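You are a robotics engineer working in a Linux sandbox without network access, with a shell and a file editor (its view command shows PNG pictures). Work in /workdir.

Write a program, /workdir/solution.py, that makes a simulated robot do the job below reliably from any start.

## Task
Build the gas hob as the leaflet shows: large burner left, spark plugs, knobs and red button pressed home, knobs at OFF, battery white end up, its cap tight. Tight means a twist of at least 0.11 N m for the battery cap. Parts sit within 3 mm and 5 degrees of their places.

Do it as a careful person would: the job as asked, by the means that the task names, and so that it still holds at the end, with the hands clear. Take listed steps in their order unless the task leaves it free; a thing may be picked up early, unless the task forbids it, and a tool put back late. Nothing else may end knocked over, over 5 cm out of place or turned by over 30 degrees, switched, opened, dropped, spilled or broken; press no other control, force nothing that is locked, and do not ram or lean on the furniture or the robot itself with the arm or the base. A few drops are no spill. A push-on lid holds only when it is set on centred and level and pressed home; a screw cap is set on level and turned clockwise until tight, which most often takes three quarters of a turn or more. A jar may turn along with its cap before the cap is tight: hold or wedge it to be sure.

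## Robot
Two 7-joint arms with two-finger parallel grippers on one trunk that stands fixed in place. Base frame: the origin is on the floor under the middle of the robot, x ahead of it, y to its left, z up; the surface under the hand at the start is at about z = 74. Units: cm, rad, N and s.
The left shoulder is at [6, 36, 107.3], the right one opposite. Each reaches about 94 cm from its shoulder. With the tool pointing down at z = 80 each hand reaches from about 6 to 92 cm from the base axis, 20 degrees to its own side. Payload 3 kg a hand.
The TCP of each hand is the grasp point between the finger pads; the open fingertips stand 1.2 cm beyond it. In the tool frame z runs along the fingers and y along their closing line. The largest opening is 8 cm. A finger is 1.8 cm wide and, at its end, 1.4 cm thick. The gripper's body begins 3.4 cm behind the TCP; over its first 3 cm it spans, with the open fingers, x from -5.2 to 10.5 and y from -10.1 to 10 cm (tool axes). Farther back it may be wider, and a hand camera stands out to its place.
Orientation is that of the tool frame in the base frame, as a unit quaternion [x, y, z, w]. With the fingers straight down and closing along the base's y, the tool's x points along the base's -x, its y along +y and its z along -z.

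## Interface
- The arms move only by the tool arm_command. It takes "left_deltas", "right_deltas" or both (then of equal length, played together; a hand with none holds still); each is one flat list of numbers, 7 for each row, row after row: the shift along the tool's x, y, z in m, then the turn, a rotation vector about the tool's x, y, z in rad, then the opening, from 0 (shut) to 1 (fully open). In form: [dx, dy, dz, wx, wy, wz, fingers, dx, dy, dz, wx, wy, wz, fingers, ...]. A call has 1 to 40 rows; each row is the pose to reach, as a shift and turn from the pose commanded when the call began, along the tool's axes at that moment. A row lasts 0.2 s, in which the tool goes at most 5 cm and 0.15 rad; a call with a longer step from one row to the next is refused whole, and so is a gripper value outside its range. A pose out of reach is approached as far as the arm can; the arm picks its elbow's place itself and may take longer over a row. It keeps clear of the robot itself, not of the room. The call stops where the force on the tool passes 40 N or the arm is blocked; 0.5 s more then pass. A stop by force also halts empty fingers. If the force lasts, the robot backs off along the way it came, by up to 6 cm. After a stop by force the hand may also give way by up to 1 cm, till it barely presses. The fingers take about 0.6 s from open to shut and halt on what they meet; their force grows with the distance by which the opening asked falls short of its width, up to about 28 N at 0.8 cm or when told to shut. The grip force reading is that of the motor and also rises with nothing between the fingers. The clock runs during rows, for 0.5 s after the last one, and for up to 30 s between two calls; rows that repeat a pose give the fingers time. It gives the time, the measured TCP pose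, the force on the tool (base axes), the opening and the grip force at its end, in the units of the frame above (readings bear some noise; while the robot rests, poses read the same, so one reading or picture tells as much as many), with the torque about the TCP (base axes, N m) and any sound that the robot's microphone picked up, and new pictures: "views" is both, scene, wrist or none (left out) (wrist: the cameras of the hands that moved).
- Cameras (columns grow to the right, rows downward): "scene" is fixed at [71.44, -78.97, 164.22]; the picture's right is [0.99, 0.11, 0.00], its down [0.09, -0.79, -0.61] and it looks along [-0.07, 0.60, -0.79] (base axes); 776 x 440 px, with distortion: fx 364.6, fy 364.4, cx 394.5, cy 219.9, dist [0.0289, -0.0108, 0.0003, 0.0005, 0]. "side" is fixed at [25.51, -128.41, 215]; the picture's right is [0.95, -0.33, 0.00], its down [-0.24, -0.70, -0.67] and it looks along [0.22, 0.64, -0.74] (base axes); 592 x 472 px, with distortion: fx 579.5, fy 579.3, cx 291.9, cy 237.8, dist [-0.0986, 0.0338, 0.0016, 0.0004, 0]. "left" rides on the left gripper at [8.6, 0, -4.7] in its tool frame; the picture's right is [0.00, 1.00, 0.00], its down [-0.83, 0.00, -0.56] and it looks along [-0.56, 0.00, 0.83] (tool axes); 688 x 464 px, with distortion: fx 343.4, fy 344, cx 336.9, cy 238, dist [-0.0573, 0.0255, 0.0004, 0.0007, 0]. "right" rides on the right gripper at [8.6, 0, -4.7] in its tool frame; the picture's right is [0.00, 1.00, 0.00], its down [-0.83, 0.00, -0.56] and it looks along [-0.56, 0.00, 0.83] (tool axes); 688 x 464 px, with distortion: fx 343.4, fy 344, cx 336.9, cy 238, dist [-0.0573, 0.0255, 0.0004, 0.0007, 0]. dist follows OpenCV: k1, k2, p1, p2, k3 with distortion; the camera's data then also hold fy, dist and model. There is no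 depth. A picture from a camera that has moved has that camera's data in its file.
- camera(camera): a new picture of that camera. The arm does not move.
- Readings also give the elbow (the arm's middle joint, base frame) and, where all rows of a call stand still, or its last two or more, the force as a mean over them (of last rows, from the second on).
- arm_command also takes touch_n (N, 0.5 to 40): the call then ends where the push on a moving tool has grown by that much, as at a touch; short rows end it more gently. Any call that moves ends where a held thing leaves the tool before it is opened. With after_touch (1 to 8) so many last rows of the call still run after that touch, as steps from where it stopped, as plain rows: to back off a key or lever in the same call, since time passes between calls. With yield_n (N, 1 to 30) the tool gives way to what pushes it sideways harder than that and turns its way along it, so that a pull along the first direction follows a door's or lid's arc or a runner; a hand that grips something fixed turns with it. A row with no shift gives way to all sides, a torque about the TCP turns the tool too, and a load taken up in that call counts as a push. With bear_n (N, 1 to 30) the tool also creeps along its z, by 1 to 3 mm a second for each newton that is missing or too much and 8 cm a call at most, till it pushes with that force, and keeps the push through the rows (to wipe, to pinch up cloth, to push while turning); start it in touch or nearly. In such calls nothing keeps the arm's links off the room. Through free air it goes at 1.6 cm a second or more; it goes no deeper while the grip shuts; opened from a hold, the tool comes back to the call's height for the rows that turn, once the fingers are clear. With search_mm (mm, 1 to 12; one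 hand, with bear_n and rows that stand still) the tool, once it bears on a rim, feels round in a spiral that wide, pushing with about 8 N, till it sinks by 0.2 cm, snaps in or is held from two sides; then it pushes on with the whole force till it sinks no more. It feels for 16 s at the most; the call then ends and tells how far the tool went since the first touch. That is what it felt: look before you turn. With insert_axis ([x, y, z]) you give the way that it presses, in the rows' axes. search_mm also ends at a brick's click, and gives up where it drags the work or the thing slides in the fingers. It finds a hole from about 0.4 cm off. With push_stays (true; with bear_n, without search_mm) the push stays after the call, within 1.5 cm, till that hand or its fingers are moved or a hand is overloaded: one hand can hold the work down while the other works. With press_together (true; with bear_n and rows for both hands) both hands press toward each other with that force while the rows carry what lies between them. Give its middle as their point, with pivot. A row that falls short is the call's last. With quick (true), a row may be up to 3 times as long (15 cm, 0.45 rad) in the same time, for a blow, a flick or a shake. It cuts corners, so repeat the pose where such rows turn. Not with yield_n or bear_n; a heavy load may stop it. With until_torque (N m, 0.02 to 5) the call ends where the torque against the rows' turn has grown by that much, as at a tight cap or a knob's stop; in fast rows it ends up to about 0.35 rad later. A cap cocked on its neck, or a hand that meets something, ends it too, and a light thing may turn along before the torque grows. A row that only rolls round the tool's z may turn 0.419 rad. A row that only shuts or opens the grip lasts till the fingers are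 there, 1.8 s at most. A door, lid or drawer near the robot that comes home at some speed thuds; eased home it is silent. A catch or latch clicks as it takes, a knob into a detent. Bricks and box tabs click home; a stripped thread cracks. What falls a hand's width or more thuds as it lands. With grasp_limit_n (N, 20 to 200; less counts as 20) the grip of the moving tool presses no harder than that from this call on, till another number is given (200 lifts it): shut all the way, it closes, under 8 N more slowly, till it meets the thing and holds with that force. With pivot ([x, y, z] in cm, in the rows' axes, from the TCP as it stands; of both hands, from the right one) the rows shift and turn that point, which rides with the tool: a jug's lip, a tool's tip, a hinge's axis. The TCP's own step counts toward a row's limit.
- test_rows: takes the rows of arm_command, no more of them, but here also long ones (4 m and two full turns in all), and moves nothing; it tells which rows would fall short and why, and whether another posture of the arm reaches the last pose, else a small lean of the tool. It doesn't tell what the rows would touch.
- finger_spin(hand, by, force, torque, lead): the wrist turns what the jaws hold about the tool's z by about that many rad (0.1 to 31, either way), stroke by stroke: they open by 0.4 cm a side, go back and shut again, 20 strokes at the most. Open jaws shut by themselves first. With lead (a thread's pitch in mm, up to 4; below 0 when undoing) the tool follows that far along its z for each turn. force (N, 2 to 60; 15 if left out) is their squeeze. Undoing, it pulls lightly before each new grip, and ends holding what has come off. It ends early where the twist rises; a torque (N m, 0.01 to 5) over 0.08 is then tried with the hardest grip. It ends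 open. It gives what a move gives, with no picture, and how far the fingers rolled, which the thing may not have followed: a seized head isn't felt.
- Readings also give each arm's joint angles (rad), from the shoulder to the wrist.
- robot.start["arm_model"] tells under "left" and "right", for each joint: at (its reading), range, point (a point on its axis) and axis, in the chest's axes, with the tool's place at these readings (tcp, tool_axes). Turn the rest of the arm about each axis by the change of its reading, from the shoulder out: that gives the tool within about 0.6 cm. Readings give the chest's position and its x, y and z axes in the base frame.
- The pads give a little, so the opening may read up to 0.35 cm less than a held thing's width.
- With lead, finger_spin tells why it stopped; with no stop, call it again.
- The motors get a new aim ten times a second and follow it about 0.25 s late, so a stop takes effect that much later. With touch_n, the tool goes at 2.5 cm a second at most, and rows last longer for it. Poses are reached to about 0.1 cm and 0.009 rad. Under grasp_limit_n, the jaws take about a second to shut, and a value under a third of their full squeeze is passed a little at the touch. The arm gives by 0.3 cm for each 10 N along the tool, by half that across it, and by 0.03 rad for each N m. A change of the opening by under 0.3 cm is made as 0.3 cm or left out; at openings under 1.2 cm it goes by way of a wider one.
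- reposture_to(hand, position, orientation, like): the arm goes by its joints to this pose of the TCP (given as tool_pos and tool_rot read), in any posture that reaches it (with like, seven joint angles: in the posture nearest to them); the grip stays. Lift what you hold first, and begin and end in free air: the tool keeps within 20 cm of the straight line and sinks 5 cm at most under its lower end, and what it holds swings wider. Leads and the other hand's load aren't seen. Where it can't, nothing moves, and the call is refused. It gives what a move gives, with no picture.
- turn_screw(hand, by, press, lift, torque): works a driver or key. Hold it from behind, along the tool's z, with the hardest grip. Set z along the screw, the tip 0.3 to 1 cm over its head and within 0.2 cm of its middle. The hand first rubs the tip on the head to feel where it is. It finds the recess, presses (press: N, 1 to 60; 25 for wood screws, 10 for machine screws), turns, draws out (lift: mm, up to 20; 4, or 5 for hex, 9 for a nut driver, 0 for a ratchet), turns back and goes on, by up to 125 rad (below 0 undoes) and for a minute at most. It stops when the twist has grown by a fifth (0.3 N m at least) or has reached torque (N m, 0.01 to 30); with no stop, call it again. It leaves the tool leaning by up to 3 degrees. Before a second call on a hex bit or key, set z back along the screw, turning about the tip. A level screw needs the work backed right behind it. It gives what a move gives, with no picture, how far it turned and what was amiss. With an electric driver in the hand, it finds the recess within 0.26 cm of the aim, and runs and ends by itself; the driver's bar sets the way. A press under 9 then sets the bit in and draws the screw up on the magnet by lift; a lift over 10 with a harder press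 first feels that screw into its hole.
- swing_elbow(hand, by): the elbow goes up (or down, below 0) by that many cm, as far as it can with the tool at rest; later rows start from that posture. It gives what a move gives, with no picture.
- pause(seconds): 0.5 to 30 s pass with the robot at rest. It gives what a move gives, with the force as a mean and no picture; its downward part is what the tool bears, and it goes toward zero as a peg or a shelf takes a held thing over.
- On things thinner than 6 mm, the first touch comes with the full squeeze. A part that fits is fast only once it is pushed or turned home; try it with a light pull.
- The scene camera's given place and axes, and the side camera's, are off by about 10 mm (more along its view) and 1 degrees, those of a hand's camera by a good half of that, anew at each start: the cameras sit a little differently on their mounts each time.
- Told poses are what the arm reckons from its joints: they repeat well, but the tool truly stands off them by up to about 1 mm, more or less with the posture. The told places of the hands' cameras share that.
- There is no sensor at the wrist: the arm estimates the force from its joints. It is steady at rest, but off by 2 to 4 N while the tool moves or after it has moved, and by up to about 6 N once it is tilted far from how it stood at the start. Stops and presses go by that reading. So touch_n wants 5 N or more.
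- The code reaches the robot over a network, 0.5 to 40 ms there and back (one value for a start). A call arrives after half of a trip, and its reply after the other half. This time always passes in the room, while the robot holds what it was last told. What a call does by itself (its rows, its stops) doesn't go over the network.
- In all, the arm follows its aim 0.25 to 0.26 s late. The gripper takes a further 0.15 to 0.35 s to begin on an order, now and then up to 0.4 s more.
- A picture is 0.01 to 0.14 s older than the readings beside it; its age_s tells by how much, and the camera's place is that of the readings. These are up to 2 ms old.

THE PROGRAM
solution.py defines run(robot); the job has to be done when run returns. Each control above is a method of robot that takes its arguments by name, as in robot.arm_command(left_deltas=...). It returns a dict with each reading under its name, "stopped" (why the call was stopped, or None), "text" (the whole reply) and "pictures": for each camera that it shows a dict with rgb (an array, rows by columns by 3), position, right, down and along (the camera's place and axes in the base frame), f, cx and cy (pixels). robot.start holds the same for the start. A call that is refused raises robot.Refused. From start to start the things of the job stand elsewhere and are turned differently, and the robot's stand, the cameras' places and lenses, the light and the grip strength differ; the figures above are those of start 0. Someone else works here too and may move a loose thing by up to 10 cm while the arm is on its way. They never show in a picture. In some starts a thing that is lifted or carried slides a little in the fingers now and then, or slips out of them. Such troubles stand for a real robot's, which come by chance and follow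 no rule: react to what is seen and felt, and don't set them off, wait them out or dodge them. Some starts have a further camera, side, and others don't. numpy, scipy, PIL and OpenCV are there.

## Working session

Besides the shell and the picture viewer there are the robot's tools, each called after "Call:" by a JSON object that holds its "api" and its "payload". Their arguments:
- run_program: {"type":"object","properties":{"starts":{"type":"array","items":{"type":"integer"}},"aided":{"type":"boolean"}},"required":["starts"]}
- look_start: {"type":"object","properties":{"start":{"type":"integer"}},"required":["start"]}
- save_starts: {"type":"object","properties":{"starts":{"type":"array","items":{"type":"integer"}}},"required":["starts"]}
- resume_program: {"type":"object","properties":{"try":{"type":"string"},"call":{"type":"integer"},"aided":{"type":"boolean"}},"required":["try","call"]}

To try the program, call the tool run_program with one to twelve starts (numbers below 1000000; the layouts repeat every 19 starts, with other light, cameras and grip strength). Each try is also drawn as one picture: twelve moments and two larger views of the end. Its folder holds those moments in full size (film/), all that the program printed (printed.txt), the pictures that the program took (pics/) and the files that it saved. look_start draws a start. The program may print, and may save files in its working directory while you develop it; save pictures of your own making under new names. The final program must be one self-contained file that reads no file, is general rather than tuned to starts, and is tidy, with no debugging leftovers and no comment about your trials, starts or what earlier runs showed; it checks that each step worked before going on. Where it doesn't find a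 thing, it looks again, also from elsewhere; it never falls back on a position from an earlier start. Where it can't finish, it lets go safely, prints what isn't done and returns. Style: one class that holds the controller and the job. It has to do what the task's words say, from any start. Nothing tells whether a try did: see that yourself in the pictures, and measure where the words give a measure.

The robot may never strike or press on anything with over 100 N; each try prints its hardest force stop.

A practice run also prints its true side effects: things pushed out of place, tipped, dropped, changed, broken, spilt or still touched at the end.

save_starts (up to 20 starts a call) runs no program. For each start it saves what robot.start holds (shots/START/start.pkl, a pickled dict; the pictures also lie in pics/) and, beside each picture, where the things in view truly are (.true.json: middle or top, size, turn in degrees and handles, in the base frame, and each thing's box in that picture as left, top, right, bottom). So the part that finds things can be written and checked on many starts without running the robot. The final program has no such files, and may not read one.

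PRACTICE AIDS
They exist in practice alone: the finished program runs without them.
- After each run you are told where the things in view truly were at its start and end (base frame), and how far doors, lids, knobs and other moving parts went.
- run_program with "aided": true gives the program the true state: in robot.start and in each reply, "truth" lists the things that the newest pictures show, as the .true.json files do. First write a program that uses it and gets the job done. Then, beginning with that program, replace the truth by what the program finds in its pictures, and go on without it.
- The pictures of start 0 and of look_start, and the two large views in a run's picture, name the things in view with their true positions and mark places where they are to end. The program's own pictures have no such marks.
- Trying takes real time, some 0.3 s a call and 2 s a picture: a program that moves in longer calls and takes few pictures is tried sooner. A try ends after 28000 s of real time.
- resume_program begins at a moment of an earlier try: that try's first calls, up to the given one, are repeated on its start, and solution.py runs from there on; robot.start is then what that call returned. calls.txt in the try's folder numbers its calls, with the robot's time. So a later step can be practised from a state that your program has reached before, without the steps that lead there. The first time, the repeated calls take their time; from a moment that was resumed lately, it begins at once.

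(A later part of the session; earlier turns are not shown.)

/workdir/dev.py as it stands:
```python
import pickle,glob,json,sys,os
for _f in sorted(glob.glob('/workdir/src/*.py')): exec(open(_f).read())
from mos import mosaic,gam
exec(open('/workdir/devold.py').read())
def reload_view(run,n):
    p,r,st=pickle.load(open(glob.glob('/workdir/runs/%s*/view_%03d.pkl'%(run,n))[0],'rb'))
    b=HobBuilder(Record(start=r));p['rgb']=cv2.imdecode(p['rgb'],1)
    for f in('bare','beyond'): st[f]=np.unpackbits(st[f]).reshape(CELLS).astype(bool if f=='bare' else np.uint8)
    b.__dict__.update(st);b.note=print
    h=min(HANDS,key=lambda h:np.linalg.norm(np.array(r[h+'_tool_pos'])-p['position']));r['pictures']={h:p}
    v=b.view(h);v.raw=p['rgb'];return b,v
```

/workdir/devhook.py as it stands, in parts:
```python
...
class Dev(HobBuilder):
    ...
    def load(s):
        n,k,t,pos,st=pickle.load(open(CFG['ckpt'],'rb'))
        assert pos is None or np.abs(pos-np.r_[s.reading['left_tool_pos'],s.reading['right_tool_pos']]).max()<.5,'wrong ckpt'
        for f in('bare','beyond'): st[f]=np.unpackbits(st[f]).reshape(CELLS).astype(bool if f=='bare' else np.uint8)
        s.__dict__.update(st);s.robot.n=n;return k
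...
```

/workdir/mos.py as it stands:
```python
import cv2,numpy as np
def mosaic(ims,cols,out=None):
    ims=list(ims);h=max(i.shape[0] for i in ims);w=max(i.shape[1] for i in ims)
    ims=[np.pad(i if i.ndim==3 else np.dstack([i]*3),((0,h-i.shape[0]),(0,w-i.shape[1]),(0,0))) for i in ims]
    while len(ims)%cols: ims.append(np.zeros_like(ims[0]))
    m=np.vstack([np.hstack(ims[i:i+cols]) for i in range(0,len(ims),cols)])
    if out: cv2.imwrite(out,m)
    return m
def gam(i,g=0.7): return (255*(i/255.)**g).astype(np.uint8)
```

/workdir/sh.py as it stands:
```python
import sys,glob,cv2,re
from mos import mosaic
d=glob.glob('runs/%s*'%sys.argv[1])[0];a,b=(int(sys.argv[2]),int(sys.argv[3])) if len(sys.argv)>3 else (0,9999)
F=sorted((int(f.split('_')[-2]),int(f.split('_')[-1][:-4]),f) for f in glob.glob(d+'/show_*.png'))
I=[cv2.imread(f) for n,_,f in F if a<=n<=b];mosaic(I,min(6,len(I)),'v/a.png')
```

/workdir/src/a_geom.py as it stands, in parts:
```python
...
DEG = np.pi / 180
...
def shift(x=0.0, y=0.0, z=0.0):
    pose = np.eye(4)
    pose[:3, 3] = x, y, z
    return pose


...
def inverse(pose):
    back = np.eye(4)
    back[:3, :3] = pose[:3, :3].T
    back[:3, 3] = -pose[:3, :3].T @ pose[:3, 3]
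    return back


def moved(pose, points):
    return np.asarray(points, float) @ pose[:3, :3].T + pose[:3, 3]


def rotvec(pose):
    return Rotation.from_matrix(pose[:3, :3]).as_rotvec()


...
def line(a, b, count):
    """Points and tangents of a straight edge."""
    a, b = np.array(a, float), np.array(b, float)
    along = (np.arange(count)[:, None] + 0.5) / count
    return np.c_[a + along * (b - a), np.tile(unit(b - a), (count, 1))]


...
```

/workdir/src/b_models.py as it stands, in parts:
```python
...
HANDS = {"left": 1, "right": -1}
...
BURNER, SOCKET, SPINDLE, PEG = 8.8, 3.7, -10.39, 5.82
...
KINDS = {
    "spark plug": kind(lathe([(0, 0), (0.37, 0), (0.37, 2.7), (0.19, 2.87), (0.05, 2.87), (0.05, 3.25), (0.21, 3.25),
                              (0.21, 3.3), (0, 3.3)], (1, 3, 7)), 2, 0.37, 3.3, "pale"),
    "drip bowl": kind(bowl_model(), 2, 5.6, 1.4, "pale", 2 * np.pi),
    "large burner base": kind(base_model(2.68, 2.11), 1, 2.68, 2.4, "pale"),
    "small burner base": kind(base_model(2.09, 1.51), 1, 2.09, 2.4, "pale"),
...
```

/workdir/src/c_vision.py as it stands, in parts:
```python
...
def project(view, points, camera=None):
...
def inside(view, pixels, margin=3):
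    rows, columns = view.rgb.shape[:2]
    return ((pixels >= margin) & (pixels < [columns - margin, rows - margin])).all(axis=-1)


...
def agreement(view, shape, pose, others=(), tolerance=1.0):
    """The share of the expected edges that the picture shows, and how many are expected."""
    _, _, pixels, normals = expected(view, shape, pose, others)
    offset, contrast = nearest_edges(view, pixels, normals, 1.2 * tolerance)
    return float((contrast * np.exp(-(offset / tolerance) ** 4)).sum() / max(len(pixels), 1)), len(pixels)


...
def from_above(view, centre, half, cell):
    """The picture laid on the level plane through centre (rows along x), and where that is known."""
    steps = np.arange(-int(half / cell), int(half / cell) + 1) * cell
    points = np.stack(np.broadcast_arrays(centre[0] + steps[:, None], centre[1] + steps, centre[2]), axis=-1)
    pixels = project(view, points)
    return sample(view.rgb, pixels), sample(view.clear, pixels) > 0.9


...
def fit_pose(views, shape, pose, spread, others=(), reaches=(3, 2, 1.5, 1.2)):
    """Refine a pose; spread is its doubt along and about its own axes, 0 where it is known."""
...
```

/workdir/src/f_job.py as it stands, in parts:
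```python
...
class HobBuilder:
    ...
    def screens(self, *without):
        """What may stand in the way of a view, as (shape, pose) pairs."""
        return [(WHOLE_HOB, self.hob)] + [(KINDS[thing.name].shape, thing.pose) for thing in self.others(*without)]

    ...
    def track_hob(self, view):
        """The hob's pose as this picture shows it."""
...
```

Call:
{"api": "run_program", "payload": {"starts": [24,25,26]}}

```text
start 24: the program ran to its end; ended at 709 s after 339 calls; force stops 0; side effects: none; picture: runs/024_start24/film.png
truly, at the start (base frame, cm): gas hob middle [59.1, -8.9, 78.2], turned -91.0 degrees; drip bowl middle [44.5, 19.8, 74.7], turned 115.0 degrees; large burner base middle [61.6, -54.2, 75.2], turned -92.0 degrees; large flame ring middle [66.6, 44.8, 74.5], turned 147.0 degrees; large burner cap middle [49.8, -51.2, 74.6], turned -156.0 degrees; pan support middle [68.2, 23.1, 76.7], turned 31.0 degrees; knob bezel middle [39.8, 7.6, 74.4], turned -78.0 degrees; drip bowl middle [45.6, -36.7, 74.7], turned -3.0 degrees; small burner base middle [54.4, 34.5, 75.2], turned -79.0 degrees; small flame ring middle [72.3, -54.8, 74.5], turned 137.0 degrees; small burner cap middle [41.4, 35.0, 74.6], turned -93.0 degrees; pan support middle [65.1, -39.2, 76.7], turned -133.0 degrees; knob bezel middle [39.9, -26.4, 74.4], turned -88.0 degrees; igniter battery middle [40.8, -17.1, 76.5], turned 80.0 degrees; spark plug middle [35.8, -2.2, 76.1], turned -85.0 degrees; hob knob middle [42.6, 1.1, 75.2], turned -137.0 degrees
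truly, at the end (base frame, cm): gas hob middle [59.2, -8.9, 78.2], turned -91.0 degrees; drip bowl middle [60.7, -17.8, 80.9], turned -91.0 degrees; large burner base middle [61.0, -0.1, 81.6], turned -16.0 degrees; large flame ring middle [61.0, -0.2, 82.9], turned 101.0 degrees; large burner cap middle [61.0, -0.2, 83.5], turned -112.0 degrees; pan support middle [60.9, -0.2, 82.9], turned -1.0 degrees; knob bezel middle [50.6, 0.0, 80.6], turned -48.0 degrees; drip bowl middle [61.0, -0.2, 80.9], turned -91.0 degrees; small burner base middle [60.6, -17.8, 81.6], turned -125.0 degrees; small flame ring middle [60.6, -17.8, 82.9], turned 167.0 degrees; small burner cap middle [60.7, -17.9, 83.5], turned -140.0 degrees; pan support middle [60.6, -17.7, 82.9], turned -91.0 degrees; knob bezel middle [50.2, -17.6, 80.6], turned -135.0 degrees; igniter battery middle [50.4, -8.7, 78.9], turned 48.0 degrees; spark plug middle [64.3, -17.8, 81.9], turned -120.0 degrees; hob knob middle [50.5, 0.0, 82.3], turned -92.0 degrees
Setback: the large burner base slipped out of the fingers
Setback: a move was refused: row 1 steps farther than a row can; nothing moved

start 25: the program ran to its end; ended at 736 s after 343 calls; force stops 0; side effects: none; picture: runs/024_start25/film.png
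truly, at the start (base frame, cm): gas hob middle [71.4, 5.1, 78.2], turned -88.0 degrees; drip bowl middle [56.4, 36.1, 74.7], turned -160.0 degrees; large burner base middle [57.2, -50.4, 75.2], turned 5.0 degrees; large flame ring middle [70.0, 59.9, 74.5], turned -68.0 degrees; large burner cap middle [63.1, -37.0, 74.6], turned -7.0 degrees; pan support middle [72.1, 34.6, 76.7], turned -91.0 degrees; knob bezel middle [50.7, 11.0, 74.4], turned 132.0 degrees; drip bowl middle [57.4, -22.0, 74.7], turned 5.0 degrees; small burner base middle [83.4, 34.0, 75.2], turned -22.0 degrees; small flame ring middle [70.2, -47.7, 74.5], turned 52.0 degrees; small burner cap middle [58.4, 49.1, 74.6], turned -106.0 degrees; pan support middle [79.9, -31.9, 76.7], turned -96.0 degrees; knob bezel middle [77.9, -17.4, 74.4], turned -159.0 degrees; igniter battery middle [56.1, 10.4, 76.5], turned 23.0 degrees; spark plug middle [52.2, 1.4, 76.1], turned -86.0 degrees; hob knob middle [51.5, 21.8, 75.2], turned -131.0 degrees
truly, at the end (base frame, cm): gas hob middle [71.4, 5.1, 78.2], turned -88.0 degrees; drip bowl middle [72.7, 14.0, 80.9], turned -88.0 degrees; large burner base middle [72.8, 13.9, 81.6], turned 51.0 degrees; large flame ring middle [72.7, 13.9, 82.9], turned -97.0 degrees; large burner cap middle [72.7, 14.0, 83.5], turned 39.0 degrees; pan support middle [72.7, 14.0, 82.9], turned -88.0 degrees; knob bezel middle [62.4, 13.7, 80.6], turned 148.0 degrees; drip bowl middle [73.2, -3.7, 80.9], turned -88.0 degrees; small burner base middle [73.3, -3.6, 81.6], turned -20.0 degrees; small flame ring middle [73.3, -3.7, 82.9], turned 98.0 degrees; small burner cap middle [73.3, -3.7, 83.5], turned -149.0 degrees; pan support middle [73.3, -3.7, 82.9],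 turned -88.0 degrees; knob bezel middle [62.9, -4.0, 80.6], turned 128.0 degrees; igniter battery middle [62.5, 4.9, 78.9], turned 40.0 degrees; spark plug middle [76.4, 14.0, 81.9], turned -58.0 degrees; hob knob middle [62.3, 13.6, 82.3], turned -88.0 degrees

start 26: the program ran to its end; ended at 759 s after 353 calls; force stops 0; side effects: none; picture: runs/024_start26/film.png
truly, at the start (base frame, cm): gas hob middle [67.7, 5.5, 78.2], turned -95.0 degrees; drip bowl middle [43.0, 32.9, 74.7], turned -121.0 degrees; large burner base middle [82.9, -27.5, 75.2], turned 125.0 degrees; large flame ring middle [62.9, 55.6, 74.5], turned -41.0 degrees; large burner cap middle [57.3, -44.1, 74.6], turned 32.0 degrees; pan support middle [69.7, 33.5, 76.7], turned -95.0 degrees; knob bezel middle [54.6, 53.4, 74.4], turned 51.0 degrees; drip bowl middle [51.7, -23.7, 74.7], turned -18.0 degrees; small burner base middle [85.4, 44.2, 75.2], turned -100.0 degrees; small flame ring middle [78.7, -17.6, 74.5], turned -176.0 degrees; small burner cap middle [57.1, 45.2, 74.6], turned -174.0 degrees; pan support middle [67.5, -24.0, 76.7], turned -87.0 degrees; knob bezel middle [42.5, -11.1, 74.4], turned -4.0 degrees; igniter battery middle [51.3, 5.4, 76.5], turned 15.0 degrees; spark plug middle [45.6, 4.7, 76.1], turned -88.0 degrees; hob knob middle [46.7, 20.5, 75.2], turned 65.0 degrees
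truly, at the end (base frame, cm): gas hob middle [67.7, 5.5, 78.2], turned -95.0 degrees; drip bowl middle [70.0, 14.2, 80.9], turned -95.0 degrees; large burner base middle [70.0, 14.1, 81.6], turned 165.0 degrees; large flame ring middle [70.0, 14.1, 82.9], turned -76.0 degrees; large burner cap middle [70.0, 14.1, 83.5], turned 87.0 degrees; pan support middle [70.0, 14.1, 82.9], turned -95.0 degrees; knob bezel middle [58.2, -2.6, 80.6], turned 15.0 degrees; drip bowl middle [68.5, -3.5, 80.9], turned -94.0 degrees; small burner base middle [68.6, -3.4, 81.6], turned -134.0 degrees; small flame ring middle [68.6, -3.5, 82.9], turned 143.0 degrees; small burner cap middle [68.6, -3.5, 83.5], turned 136.0 degrees; pan support middle [68.5, -3.5, 82.9], turned -95.0 degrees; knob bezel middle [59.7, 15.0, 80.6], turned 12.0 degrees; igniter battery middle [58.9, 6.2, 78.9], turned 25.0 degrees; spark plug middle [73.7, 13.8, 81.9], turned -65.0 degrees; hob knob middle [59.7, 15.0, 82.3], turned -95.0 degrees
Setback: the small flame ring slipped out of the fingers
```

```bash
cd /workdir; python3 lg.py 024; grep -A60 "= 17" runs/024_start24/log.txt
```

```text
----- 024_start24
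#75 ===== 4 large burner base wall 217
   #81 arm_command {} stopped in row 3 (right hand): the held thing left the tool
#81 SETBACK the large burner base slipped out of the fingers
#82 sighted large burner base 1.03 [ 61.6 -54.2  74. ] 0.0
#131 ===== 8 large burner cap wall 343
#141 lowered [ 0.02 -0.01  0.39] [0.9, -0.6, -0.1]
#145 check 0.76 [-0.04 -0.01  0.06] [ 0.  -2.6  0. ]
#145 ===== 9 small burner cap wall 368
#156 check 0.78 [ 0.03 -0.04  0.13] [-0.2 -2.8  0. ]
#179 ===== 12 bezel wall 439
#190 lowered [ 0.03 -0.01  0.39] [0.7, -0.3, -1.5]
#194 ===== 13 bezel wall 475
#202 lowered [-0.02 -0.03  0.46] [0.3, 0.2, -1.5]
#227 ===== 15 knob wall 561
#227 plan knob right 4.24 [ 37. -19.  75.  74.  -0.   0.] [ 50. -18.  82. -31.  -0.   0.]
#236 lowered [ 0.02 -0.02  1.06] [-0.1, -0.1, -0.4]
#250 pressed home [ 0.03  0.04 -0.03] [-1.9, -1.7, 31.0]
#251 check 0.75 [-0.06 -0.02 -0.02] [-0.  -0.5 -2.6]
#322 ===== 18 red button wall 835
#325 SETBACK a move was refused: row 1 steps farther than a row can; nothing moved
last: #322 ===== 18 red button wall 835
----- 024_start25
#83 ===== 4 large burner base wall 227
#83 plan large burner base right 3.67 [ 57. -50.  76. -15.  20.  -0.] [72. 14. 83. 32. 20. -0.]
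#203 ===== 14 knob wall 484
#213 lowered [ 0.02 -0.04  0.98] [0.6, 0.5, -0.1]
last: #327 ===== 18 red button wall 811
----- 024_start26
#78 ===== 4 large burner base wall 230
#85 hob 0.56 199 [-0.06 -0.08 -0.  ] 0.03
#120 ===== 7 small flame ring wall 319
#132 plan small flame ring right 3.64 [ 78. -18.  76.  75.  20.   0.] [68. -4. 84. 25. 20. -0.]
   #138 arm_command {'views': 'wrist'} heard: thud | stopped in row 6 (right hand): the held thing left the tool
#138 SETBACK the small flame ring slipped out of the fingers
#139 sighted small flame ring 1.05 [ 78.7 -17.8  74. ] 0.0
#139 plan small flame ring right 3.66 [ 79. -18.  76.  75.  20.  -0.] [68. -4. 84. 25. 20. -0.]
#230 ===== 14 knob wall 553
#240 lowered [0.01 0.02 1.  ] [1.5, -1.1, 0.9]
#246 ===== 15 knob wall 597
#264 check 0.69 [-0.    0.04 -0.  ] [ 0.4 -0.1  1.9]
#335 ===== 18 red button wall 833
#346 lowered [ 0.02 -0.02  0.44] [0.7, 0.9, 1.2]
last: #335 ===== 18 red button wall 833
#262 ===== 17 battery cap wall 641
#262 plan battery cap right 0.31 [ 42. -50.  76. -15.  -0.   0.] [50. -9. 83. -1. -0.  0.]
#263 close look 0.94 [-0.    0.03  0.  ] 0.0
#266 gripped 2.87 [ 0.   -0.03  0.  ] [1.0, 0.2, 0.9]
#268 held 0.9 0.9 [ 0.06  0.01 -0.01] [ 0. -1.  0.]
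#268 hob 0.77 115 [0.14 0.08 0.  ] -0.01
   #270 arm_command {'touch_n': 10} stopped in row 5 (right hand): the force on the tool changed by as much as was asked; the commanded pose now lies on the row's line, as far along as the tool got
#270 lowered [-0.09 -0.04  0.04] [-0.5, 1.2, 0.3]
#272 opened [0.06 0.05 0.47] [-0.8, 0.4, -0.1]
#273 hob 0.85 134 [ 0.11  0.09 -0.  ] -0.08
#278 stroke 2.4 -0.18 [-1.9, -4.0, -0.3]
#283 stroke 4.8 0.32 [-0.1, -6.4, 1.3]
#288 stroke 7.21 0.09 [-3.1, -4.5, 0.3]
#293 stroke 9.62 0.0 [-5.3, -1.9, -0.5]
#297 stroke 12.02 0.14 [-2.8, -5.7, -0.2]
#302 stroke 14.42 -0.05 [-3.0, -2.8, -0.3]
#308 stroke 16.82 0.0 [-1.6, -4.1, 0.5]
   #313 arm_command {'until_torque': 0.35} stopped in row 12 (right hand): the torque grew by the amount asked; the commanded pose is now the measured one
#314 stroke 18.16 0.47 [0.4, -0.4, -0.3]
   #319 arm_command {'until_torque': 0.35} stopped in row 2 (right hand): the torque grew by the amount asked; the commanded pose is now the measured one
#320 stroke 18.3 0.35 [0.5, 0.6, -0.4]
#322 hob 0.81 132 [0.13 0.1  0.  ] -0.02
#322 check 0.92 [-0.05 -0.02  0.02] [ 0.4 -0.3 -0. ]
#322 ===== 18 red button wall 835
#322 plan red button right 0.94 [36. 36. 75. 60. -0.  0.] [50. -9. 83. 29. -0.  0.]
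#323 close look 0.99 [0.05 0.04 0.  ] 0.0
#325 SETBACK a move was refused: row 1 steps farther than a row can; nothing moved
#325 plan red button right 1.32 [ 36.  36.  75. 105.  10.  -0.] [50. -9. 84. 29. 10. -0.]
#326 close look 0.98 [-0.02  0.04  0.  ] 0.0
#329 gripped 2.01 [-0.02 -0.03  0.  ] [-0.3, -0.6, 0.8]
#331 held 0.94 0.94 [ 0.02  0.01 -0.  ] [-0.   0.6 -0.1]
#331 hob 0.82 87 [0.1 0.1 0. ] -0.06
#334 lowered [-0.03 -0.02  0.07] [-6.5, -2.0, 5.5]
   #335 arm_command {'bear_n': 12, 'insert_axis': [0.18587174899271597, -0.0037863688722515193, 0.9825667185169422]} heard: snap
#335 bear 12 [-0.03 -0.03 -0.11] [-7.2, -2.6, 10.7]
#335 pressed [-0.05 -0.05 -0.04] [-7.2, -2.6, 10.7]
#337 opened [ 0.04  0.07 -0.03] [-1.5, 0.8, 0.2]
#338 hob 0.78 226 [ 0.08  0.09 -0.  ] 0.03
#338 check 0.97 [-0.03  0.01  0.01] [ 0.2  0.2 -0. ]
```

View /workdir/runs/024_start24/film.png

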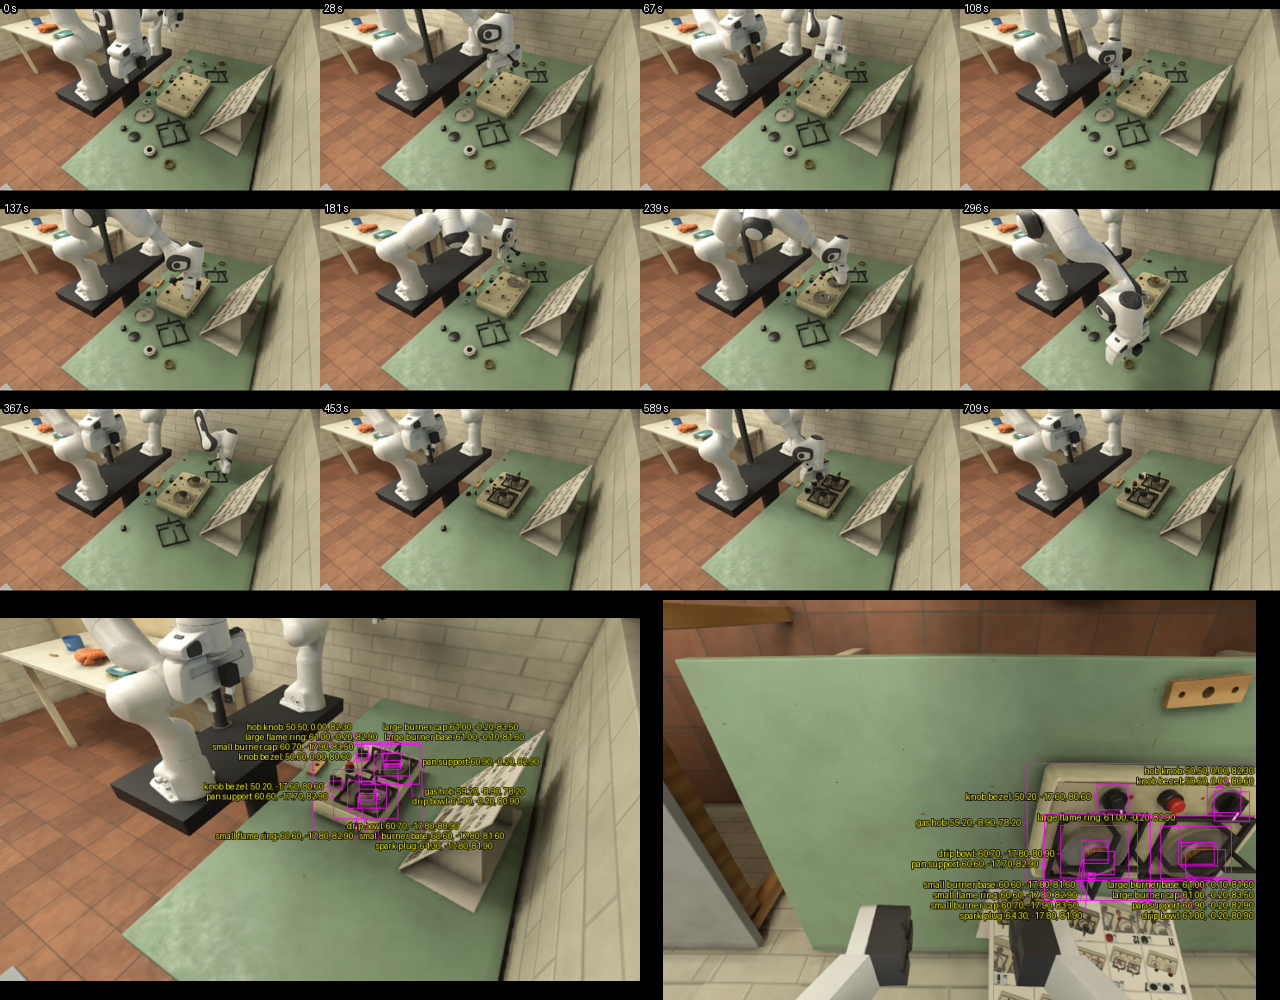

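```bash
cd /workdir; sed -n '/= 15 knob/,/= 16/p' runs/024_start24/log.txt | cut -c1-200; grep -h "stroke" runs/024_start25/log.txt runs/024_start26/log.txt; sed -n '/^32[2-6]/p' runs/024_start24/calls.txt | cut -c1-250; grep -c snap runs/024*/log.txt
```

```text
#227 ===== 15 knob wall 561
#227 plan knob right 4.24 [ 37. -19.  75.  74.  -0.   0.] [ 50. -18.  82. -31.  -0.   0.]
#228 elbow right -12.33 [20.8, -28.99, 135.49]
#229 close look 0.94 [-0.02 -0.01  0.  ] 0.85
#232 gripped 3.37 [-0.01 -0.05  0.  ] [-1.5, 0.4, -0.2]
#234 held 0.73 0.73 [0.06 0.01 0.  ] [-0.1  0.4  0.2]
#234 hob 0.73 256 [0.06 0.07 0.  ] 0.09
   #236 arm_command {'touch_n': 10} stopped in row 5 (right hand): the force on the tool changed by as much as was asked; the commanded pose now lies on the row's line, as far along as the tool got
#236 lowered [ 0.02 -0.02  1.06] [-0.1, -0.1, -0.4]
#237 bear 7 [-0.07  0.   -0.99] [-0.4, 0.4, 1.7]
#237 borne [-0.05 -0.02  0.07] [-0.4, 0.4, 1.7]
#238 bear 12 [-0.01 -0.01 -0.02] [-0.3, 1.0, 11.2]
#239 bear 20 [-0.02  0.   -0.17] [-2.2, -0.1, 19.4]
#240 bear 26 [-0.01 -0.01 -0.17] [-1.4, 0.7, 23.7]
#241 bear 30 [-0.01 -0.01 -0.18] [0.0, -0.7, 30.3]
#241 pressed [-0.05 -0.03 -0.11] [0.0, -0.7, 30.3]
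#243 opened [ 0.01  0.02 -0.1 ] [-0.3, -0.3, -0.1]
#247 bear 12 [-0.03 -0.03 -0.04] [-1.2, 0.1, 10.4]
#248 bear 22 [-0.03 -0.03 -0.05] [-2.5, -0.1, 21.8]
#249 bear 30 [-0.03 -0.02 -0.05] [-1.4, -1.4, 28.4]
#250 bear 30 [-0.03 -0.01 -0.05] [-1.9, -1.7, 31.0]
#250 pressed home [ 0.03  0.04 -0.03] [-1.9, -1.7, 31.0]
#251 hob 0.8 331 [0.07 0.09 0.  ] 0.09
#251 check 0.75 [-0.06 -0.02 -0.02] [-0.  -0.5 -2.6]
#251 ===== 16 battery wall 623
#272 stroke 2.4 -0.06 [-0.2, -1.0, -0.4]
#276 stroke 4.79 -0.1 [0.1, -0.3, -0.1]
#280 stroke 7.19 0.01 [0.2, -1.0, -1.7]
#285 stroke 9.59 0.24 [-0.5, -0.4, -2.5]
#289 stroke 11.99 -0.13 [-3.2, -3.2, 0.3]
#295 stroke 14.39 -0.13 [-4.0, -1.5, -0.1]
#299 stroke 16.79 0.0 [-4.2, -1.0, 0.9]
#305 stroke 18.35 0.22 [-0.4, 0.3, -0.9]
#312 stroke 18.9 0.15 [-0.4, -0.1, -1.5]
#318 stroke 19.46 0.21 [1.8, -1.3, -0.2]
#325 stroke 19.89 0.31 [0.7, -0.6, -1.0]
#294 stroke 2.4 -0.16 [-0.5, -1.5, -1.0]
#300 stroke 4.8 0.06 [-0.1, -4.8, -0.1]
#304 stroke 7.2 -0.01 [1.1, -0.4, 0.4]
#309 stroke 9.6 -0.18 [3.3, -2.1, 0.2]
#313 stroke 12.01 0.04 [-1.4, -3.4, 2.0]
#317 stroke 14.42 -0.16 [4.2, -2.6, -0.2]
#321 stroke 16.82 0.01 [0.2, 0.5, -1.8]
#326 stroke 18.41 0.46 [0.4, 0.4, 0.0]
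#333 stroke 18.54 0.36 [0.2, -1.1, -0.5]
322 679.8 s arm_command
323 684.0 s arm_command
324 684.9 s arm_command
325 687.9 s arm_command
326 689.1 s arm_command
runs/024_start24/log.txt:4
runs/024_start25/log.txt:5
runs/024_start26/log.txt:5
```

```bash
cd /workdir; sed -n '/= 17/,/= 18/p' runs/024_start25/log.txt | cut -c1-150 | tail -22; python3 - <<'E'
exec(open('/workdir/dev.py').read())
for s in('24','25','26'):
    fs=sorted(glob.glob('/workdir/runs/024_start%s/view_*.pkl'%s))
    print(s,[pickle.load(open(f,'rb'))[1][h+'_gripper_force'] for f in fs[-8:] for h in HANDS])
b,v=reload_view('024_start24',323);print(b.reading['right_joint angles'],b.reading['right_tool_pos'],b.reading['right_elbow'])
b,v=reload_view('024_start24',326);print(b.reading['right_joint angles'],b.reading['right_tool_pos'])
import pprint;st=pickle.load(open('/workdir/shots/0/start.pkl','rb'));print([j['range'] for j in st['arm_model']['right']['joints']] if 'joints' in st['arm_model']['right'] else st['arm_model']['right'])
E
```

```text
   #263 arm_command {'touch_n': 10} stopped in row 5 (right hand): the force on the tool changed by as much as was asked; the commanded pose now lies 
#263 lowered [-0.05  0.02  0.  ] [0.0, -1.9, -0.2]
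#265 opened [ 0.14 -0.01  0.43] [-0.7, -0.6, -0.3]
#266 hob 0.79 180 [ 0.17 -0.01  0.  ] 0.01
#272 stroke 2.4 -0.06 [-0.2, -1.0, -0.4]
#276 stroke 4.79 -0.1 [0.1, -0.3, -0.1]
#280 stroke 7.19 0.01 [0.2, -1.0, -1.7]
#285 stroke 9.59 0.24 [-0.5, -0.4, -2.5]
#289 stroke 11.99 -0.13 [-3.2, -3.2, 0.3]
#295 stroke 14.39 -0.13 [-4.0, -1.5, -0.1]
#299 stroke 16.79 0.0 [-4.2, -1.0, 0.9]
   #304 arm_command {'until_torque': 0.35} stopped in row 13 (right hand): the torque grew by the amount asked; the commanded pose is now the measured
#305 stroke 18.35 0.22 [-0.4, 0.3, -0.9]
   #311 arm_command {'until_torque': 0.35} stopped in row 6 (right hand): the torque grew by the amount asked; the commanded pose is now the measured 
#312 stroke 18.9 0.15 [-0.4, -0.1, -1.5]
   #317 arm_command {'until_torque': 0.35} stopped in row 5 (right hand): the torque grew by the amount asked; the commanded pose is now the measured 
#318 stroke 19.46 0.21 [1.8, -1.3, -0.2]
   #324 arm_command {'until_torque': 0.35} stopped in row 4 (right hand): the torque grew by the amount asked; the commanded pose is now the measured 
#325 stroke 19.89 0.31 [0.7, -0.6, -1.0]
#327 hob 0.84 129 [0.18 0.01 0.  ] 0.04
#327 check 0.91 [-0.05 -0.03 -0.02] [ 0.4  0.1 -0. ]
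#327 ===== 18 red button wall 811
24 [0.2, 0.0, 0.1, 41.5, 0.0, 0.1, 0.0, 0.0, 0.1, 0.0, 0.1, 0.0, 0.0, 42.4, 0.1, 0.2]
25 [0.1, 0.0, 0.1, 0.1, 0.0, 30.0, 0.0, 0.2, 0.0, 0.1, 0.0, 0.0, 30.4, 0.0, 0.1, 0.1]
26 [0.1, 0.1, 0.1, 0.1, 0.1, 34.0, 0.1, 0.1, 0.0, 0.1, 0.0, 0.0, 33.9, 0.1, 0.1, 0.1]
[0.862, 0.949, 0.426, 1.232, -0.398, 1.045, 0.302] [36.99, 32.68, 86.08] [23.0, -10.99, 119.6]
[0.756, 1.044, 0.59, 1.236, -0.497, 0.88, -0.475] [36.35, 35.65, 84.43]
{'at': [0.09983, -0.24923, 0.09826, 2.37086, 0.0281, 1.01945, 0.17907], 'range': [[-2.86234, 2.86234], [-1.72788, 1.72788], [-2.86234, 2.86234], [0.10472, 3.03687], [-2.86234, 2.86234], [-0.57596, 3.12414], [-3.64774, 2.07694]], 'point': [[6.0, -36.0, 0.0], [6.0, -36.0, 0.0], [-1.76, -36.78, 30.62], [6.08, -35.18, 32.65], [42.46, -28.31, 19.54], [42.46, -28.31, 19.54], [51.12, -26.74, 8.84]], 'axis': [[0.0, 0.0, 1.0], [-0.0996, 0.995, 0.0], [-0.2454, -0.0246, 0.9691], [-0.1938, 0.9807, -0.0242], [0.8378, 0.1526, -0.5242], [-0.1794, 0.9838, -0.0003], [-0.0004, -0.0004, -1.0]], 'slides': [False, False, False, False, False, False, False], 'tcp': [51.11, -26.74, -1.16], 'tool_axes': [[-1.0, -0.0013, 0.0004], [-0.0013, 1.0, -0.0004], [-0.0004, -0.0004, -1.0]]}
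```

```bash
cd /workdir; ls runs/024_start24/view_2[45]*; cat > /tmp/t.py <<'E'
exec(open('/workdir/dev.py').read())
ims=[]
for n in (244,251,338):
    b,v=reload_view('024_start24',n)
    hob=b.track_hob(v)
    for y in (BURNER,-BURNER):
        seen=hob@shift(SPINDLE,y,.9);sh=KINDS['knob'].shape
        if not inside(v,project(v,seen[:3,3]),30):continue
        oth=[o for o in b.screens() if o[0] is not sh]
        p=fit_pose([v],sh,seen,(0.1, 0.1, 0.1, 0.03, 0.03, 0.05),oth,(8, 5, 3, 2, 1.5, 1.2));e=inverse(seen)@p
        print(n,y,e[:3,3].round(2),(rotvec(e)/DEG).round(1),agreement(v,sh,p,oth,1.5))
        im,_=from_above(v,moved(hob,[SPINDLE,y,3.25]),3,.015);im=gam(im.clip(0,255).astype(np.uint8)[...,::-1],.6).copy()
        d=hob[:2,0]*190;cv2.line(im,(int(200-d[1]),int(200-d[0])),(int(200+d[1]),int(200+d[0])),(0,0,255),1);ims.append(im)
mosaic(ims,3,'v/a.png')
E
python3 /tmp/t.py
```

```text
runs/024_start24/view_244.pkl
runs/024_start24/view_251.pkl
runs/024_start24/view_252.pkl
runs/024_start24/view_258.pkl
hob 0.8237550150736725 330 [0.05 0.06 0.  ] 0.11419788516861956
244 -8.8 [-0.05 -0.03 -0.02] [-0.4 -0.2 -0.2] (0.7078256672822205, 199)
hob 0.7977161794177907 331 [0.07 0.09 0.  ] 0.09298442725219555
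251 -8.8 [-0.06 -0.02 -0.02] [-0.  -0.5 -2.6] (0.7451507549427514, 199)
hob 0.7817116527424861 226 [ 0.08  0.09 -0.  ] 0.032387983945369826
338 8.8 [-0.02 -0.02 -0.02] [-0.2 -0.2  0.7] (0.8616771576840826, 185)
338 -8.8 [-0.04 -0.   -0.05] [-0.  -0.1 -2.4] (0.6834194600487696, 200)
```

View /workdir/v/a.png

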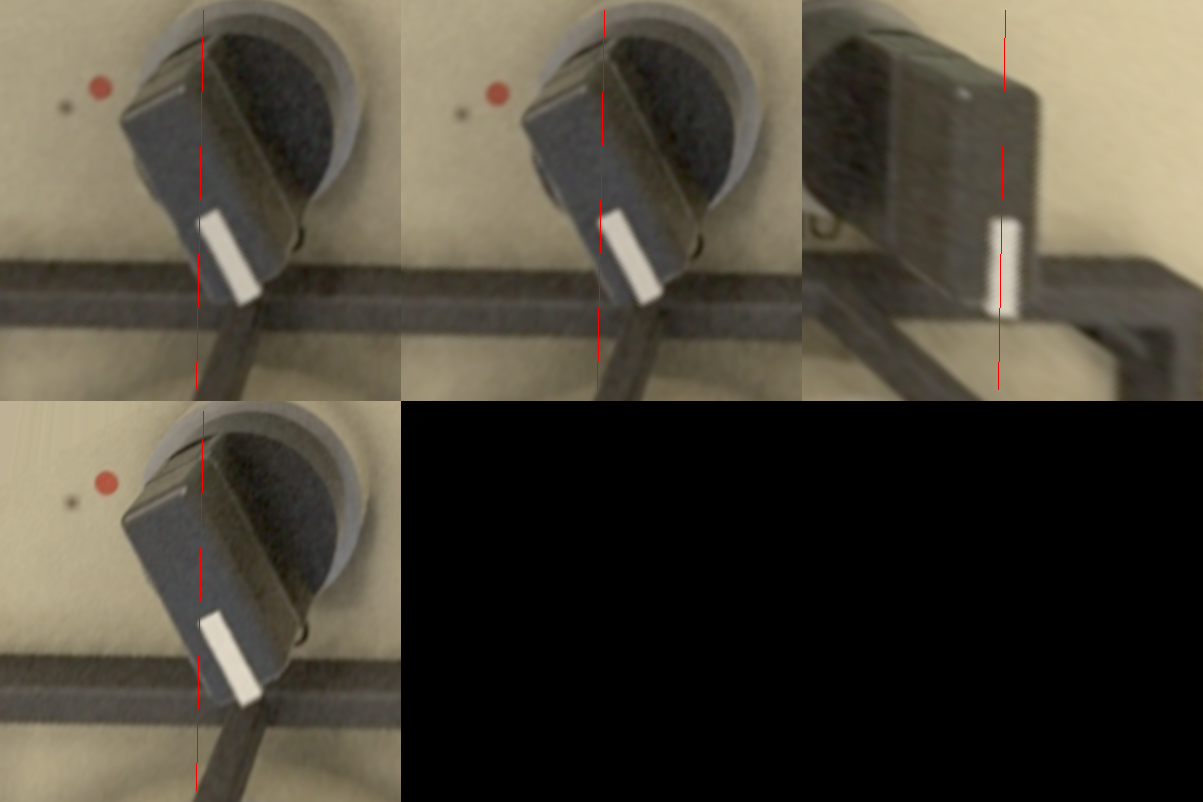

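```bash
cd /workdir; python3 sh.py 024_start24 210 260; grep -A3 "= 14 knob" runs/024_start24/log.txt; grep -h -A6 "= 1[45] knob" runs/024_start2[456]/log.txt | grep "held\|plan"
```

```text
#206 ===== 14 knob wall 508
#206 plan knob right 2.98 [42.  1. 75. -1. 10. -0.] [50. -0. 83. 44. 10.  0.]
#208 elbow left 11.99 [-12.92, 35.99, 133.88]
#209 close look 0.87 [-0.03  0.    0.  ] 0.3
#206 plan knob right 2.98 [42.  1. 75. -1. 10. -0.] [50. -0. 83. 44. 10.  0.]
#217 held 0.8 0.8 [ 0.02  0.01 -0.02] [ 0.  -0.9 -0.3]
#227 plan knob right 4.24 [ 37. -19.  75.  74.  -0.   0.] [ 50. -18.  82. -31.  -0.   0.]
#234 held 0.73 0.73 [0.06 0.01 0.  ] [-0.1  0.4  0.2]
#203 plan knob left 0.37 [ 51.  22.  76. -43.  -0.   0.] [62. 14. 83.  2. -0.  0.]
#211 held 0.9 0.9 [-0.02  0.   -0.  ] [-0.   0.4 -0.2]
#219 plan knob right 0.65 [ 46. -11.  76.  95.  -0.   0.] [63. -4. 83.  2. -0.  0.]
#228 held 0.87 0.87 [-0.06  0.02 -0.01] [-0.1 -1.   0.1]
#230 plan knob right 2.19 [ 47.  21.  76. 155. -10.   0.] [ 60.  15.  83.  -5. -10.   0.]
#238 held 0.87 0.87 [ 0.06  0.02 -0.  ] [-0.   0.1 -0.3]
#246 plan knob right 3.3 [ 50. -12.  75.  63.  10.   0.] [ 58.  -3.  83. -35.  10.  -0.]
#256 held 0.69 0.69 [-0.05  0.03  0.  ] [ 0.2 -0.6 -1.5]
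```

View /workdir/v/a.png

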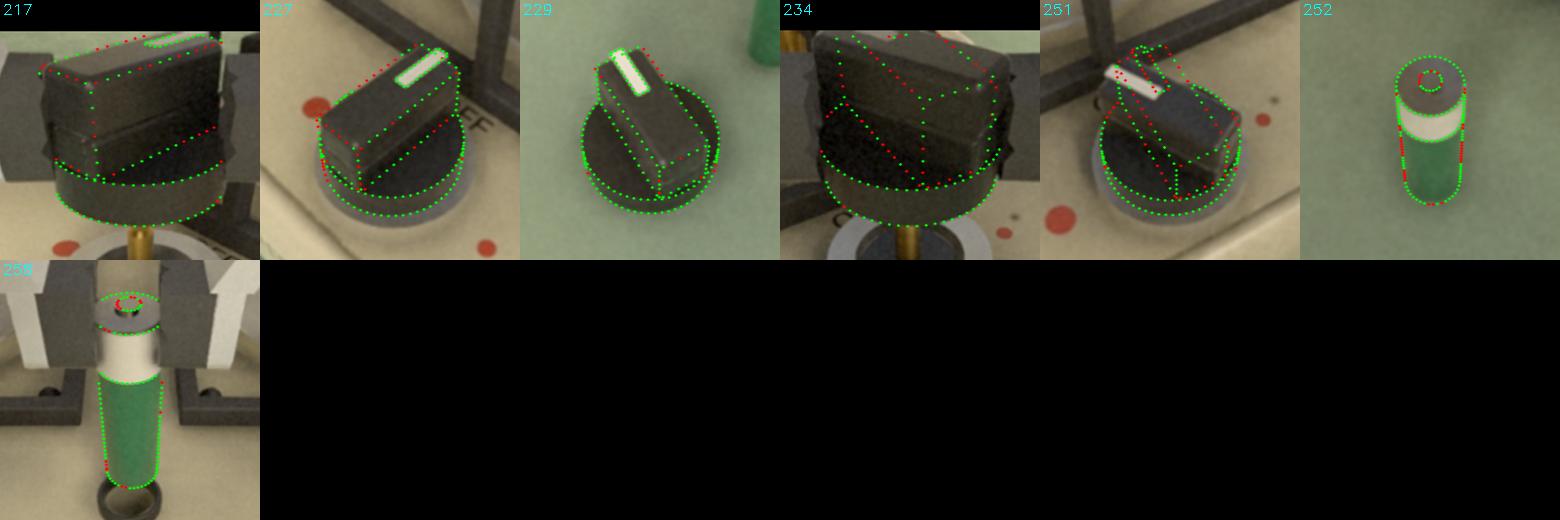

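```bash
cd /workdir
cat > /tmp/t.py <<'E'
exec(open('/workdir/dev.py').read())
for run,ns in (('024_start24',(234,251)),('024_start25',(211,)),('024_start26',(256,)),('023_start21',(0,)),('023_start22',(159,)),('023_start23',(166,))):
  fs=sorted(int(f[-7:-4]) for f in glob.glob('runs/%s/view_*'%run))
  for n in (fs[3],fs[10],fs[-1]):
    b,v=reload_view(run,n)
    c=cv2.blur(v.rgb,(1,3));s=np.linalg.norm(c[:,1:]-c[:,:-1],axis=2);m=c[:,1:].mean(2)
    print(run,n,v.hand,round(float(np.median(s)),2),[round(float(np.median(s[(m>a)&(m<=z)])),2) if ((m>a)&(m<=z)).sum()>500 else None for a,z in((0,25),(25,50),(50,80),(80,120),(120,160),(160,255))])
E
python3 /tmp/t.py
```

```text
024_start24 6 right 1.5 [2.12, 1.85, 1.64, 1.55, 1.41, 1.51]
024_start24 14 left 1.65 [3.52, 2.79, 2.91, 1.7, 1.53, 1.46]
024_start24 338 right 1.74 [1.73, 1.88, 3.19, 1.59, 1.57, 1.73]
024_start25 5 right 1.33 [2.38, 1.61, 1.89, 1.35, 1.27, 1.27]
024_start25 13 left 0.74 [2.48, 1.28, 1.26, 0.7, 0.71, 0.58]
024_start25 342 left 0.87 [0.93, 1.31, 2.23, 0.79, 0.63, 1.66]
024_start26 5 right 1.13 [1.65, 1.38, 1.22, 1.13, 1.06, 1.06]
024_start26 13 left 0.86 [2.18, 1.3, 1.38, 0.79, 0.8, 0.85]
024_start26 352 left 1.1 [1.28, 1.23, 3.04, 1.18, 0.78, 1.47]
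023_start21 5 right 0.69 [1.76, 0.93, 0.93, 0.73, 0.67, 0.62]
023_start21 14 left 0.79 [2.47, 1.39, 1.49, 0.75, 0.84, 0.62]
023_start21 389 right 0.59 [2.03, 1.07, 1.4, 0.57, 0.54, 1.43]
023_start22 7 right 0.95 [1.81, 1.11, 0.97, 1.19, 0.87, 0.92]
023_start22 16 left 0.97 [2.38, 1.79, 1.13, 0.94, 0.85, 1.04]
023_start22 416 right 0.83 [None, 1.53, 1.32, 0.88, 0.74, 1.08]
023_start23 8 right 1.38 [1.94, 1.52, 1.48, 1.36, 1.31, 1.43]
023_start23 24 left 0.93 [2.14, 1.59, 1.31, 0.88, 0.81, 0.8]
023_start23 166 left 0.89 [0.79, 0.75, 0.95, 1.02, 0.95, 0.76]
```

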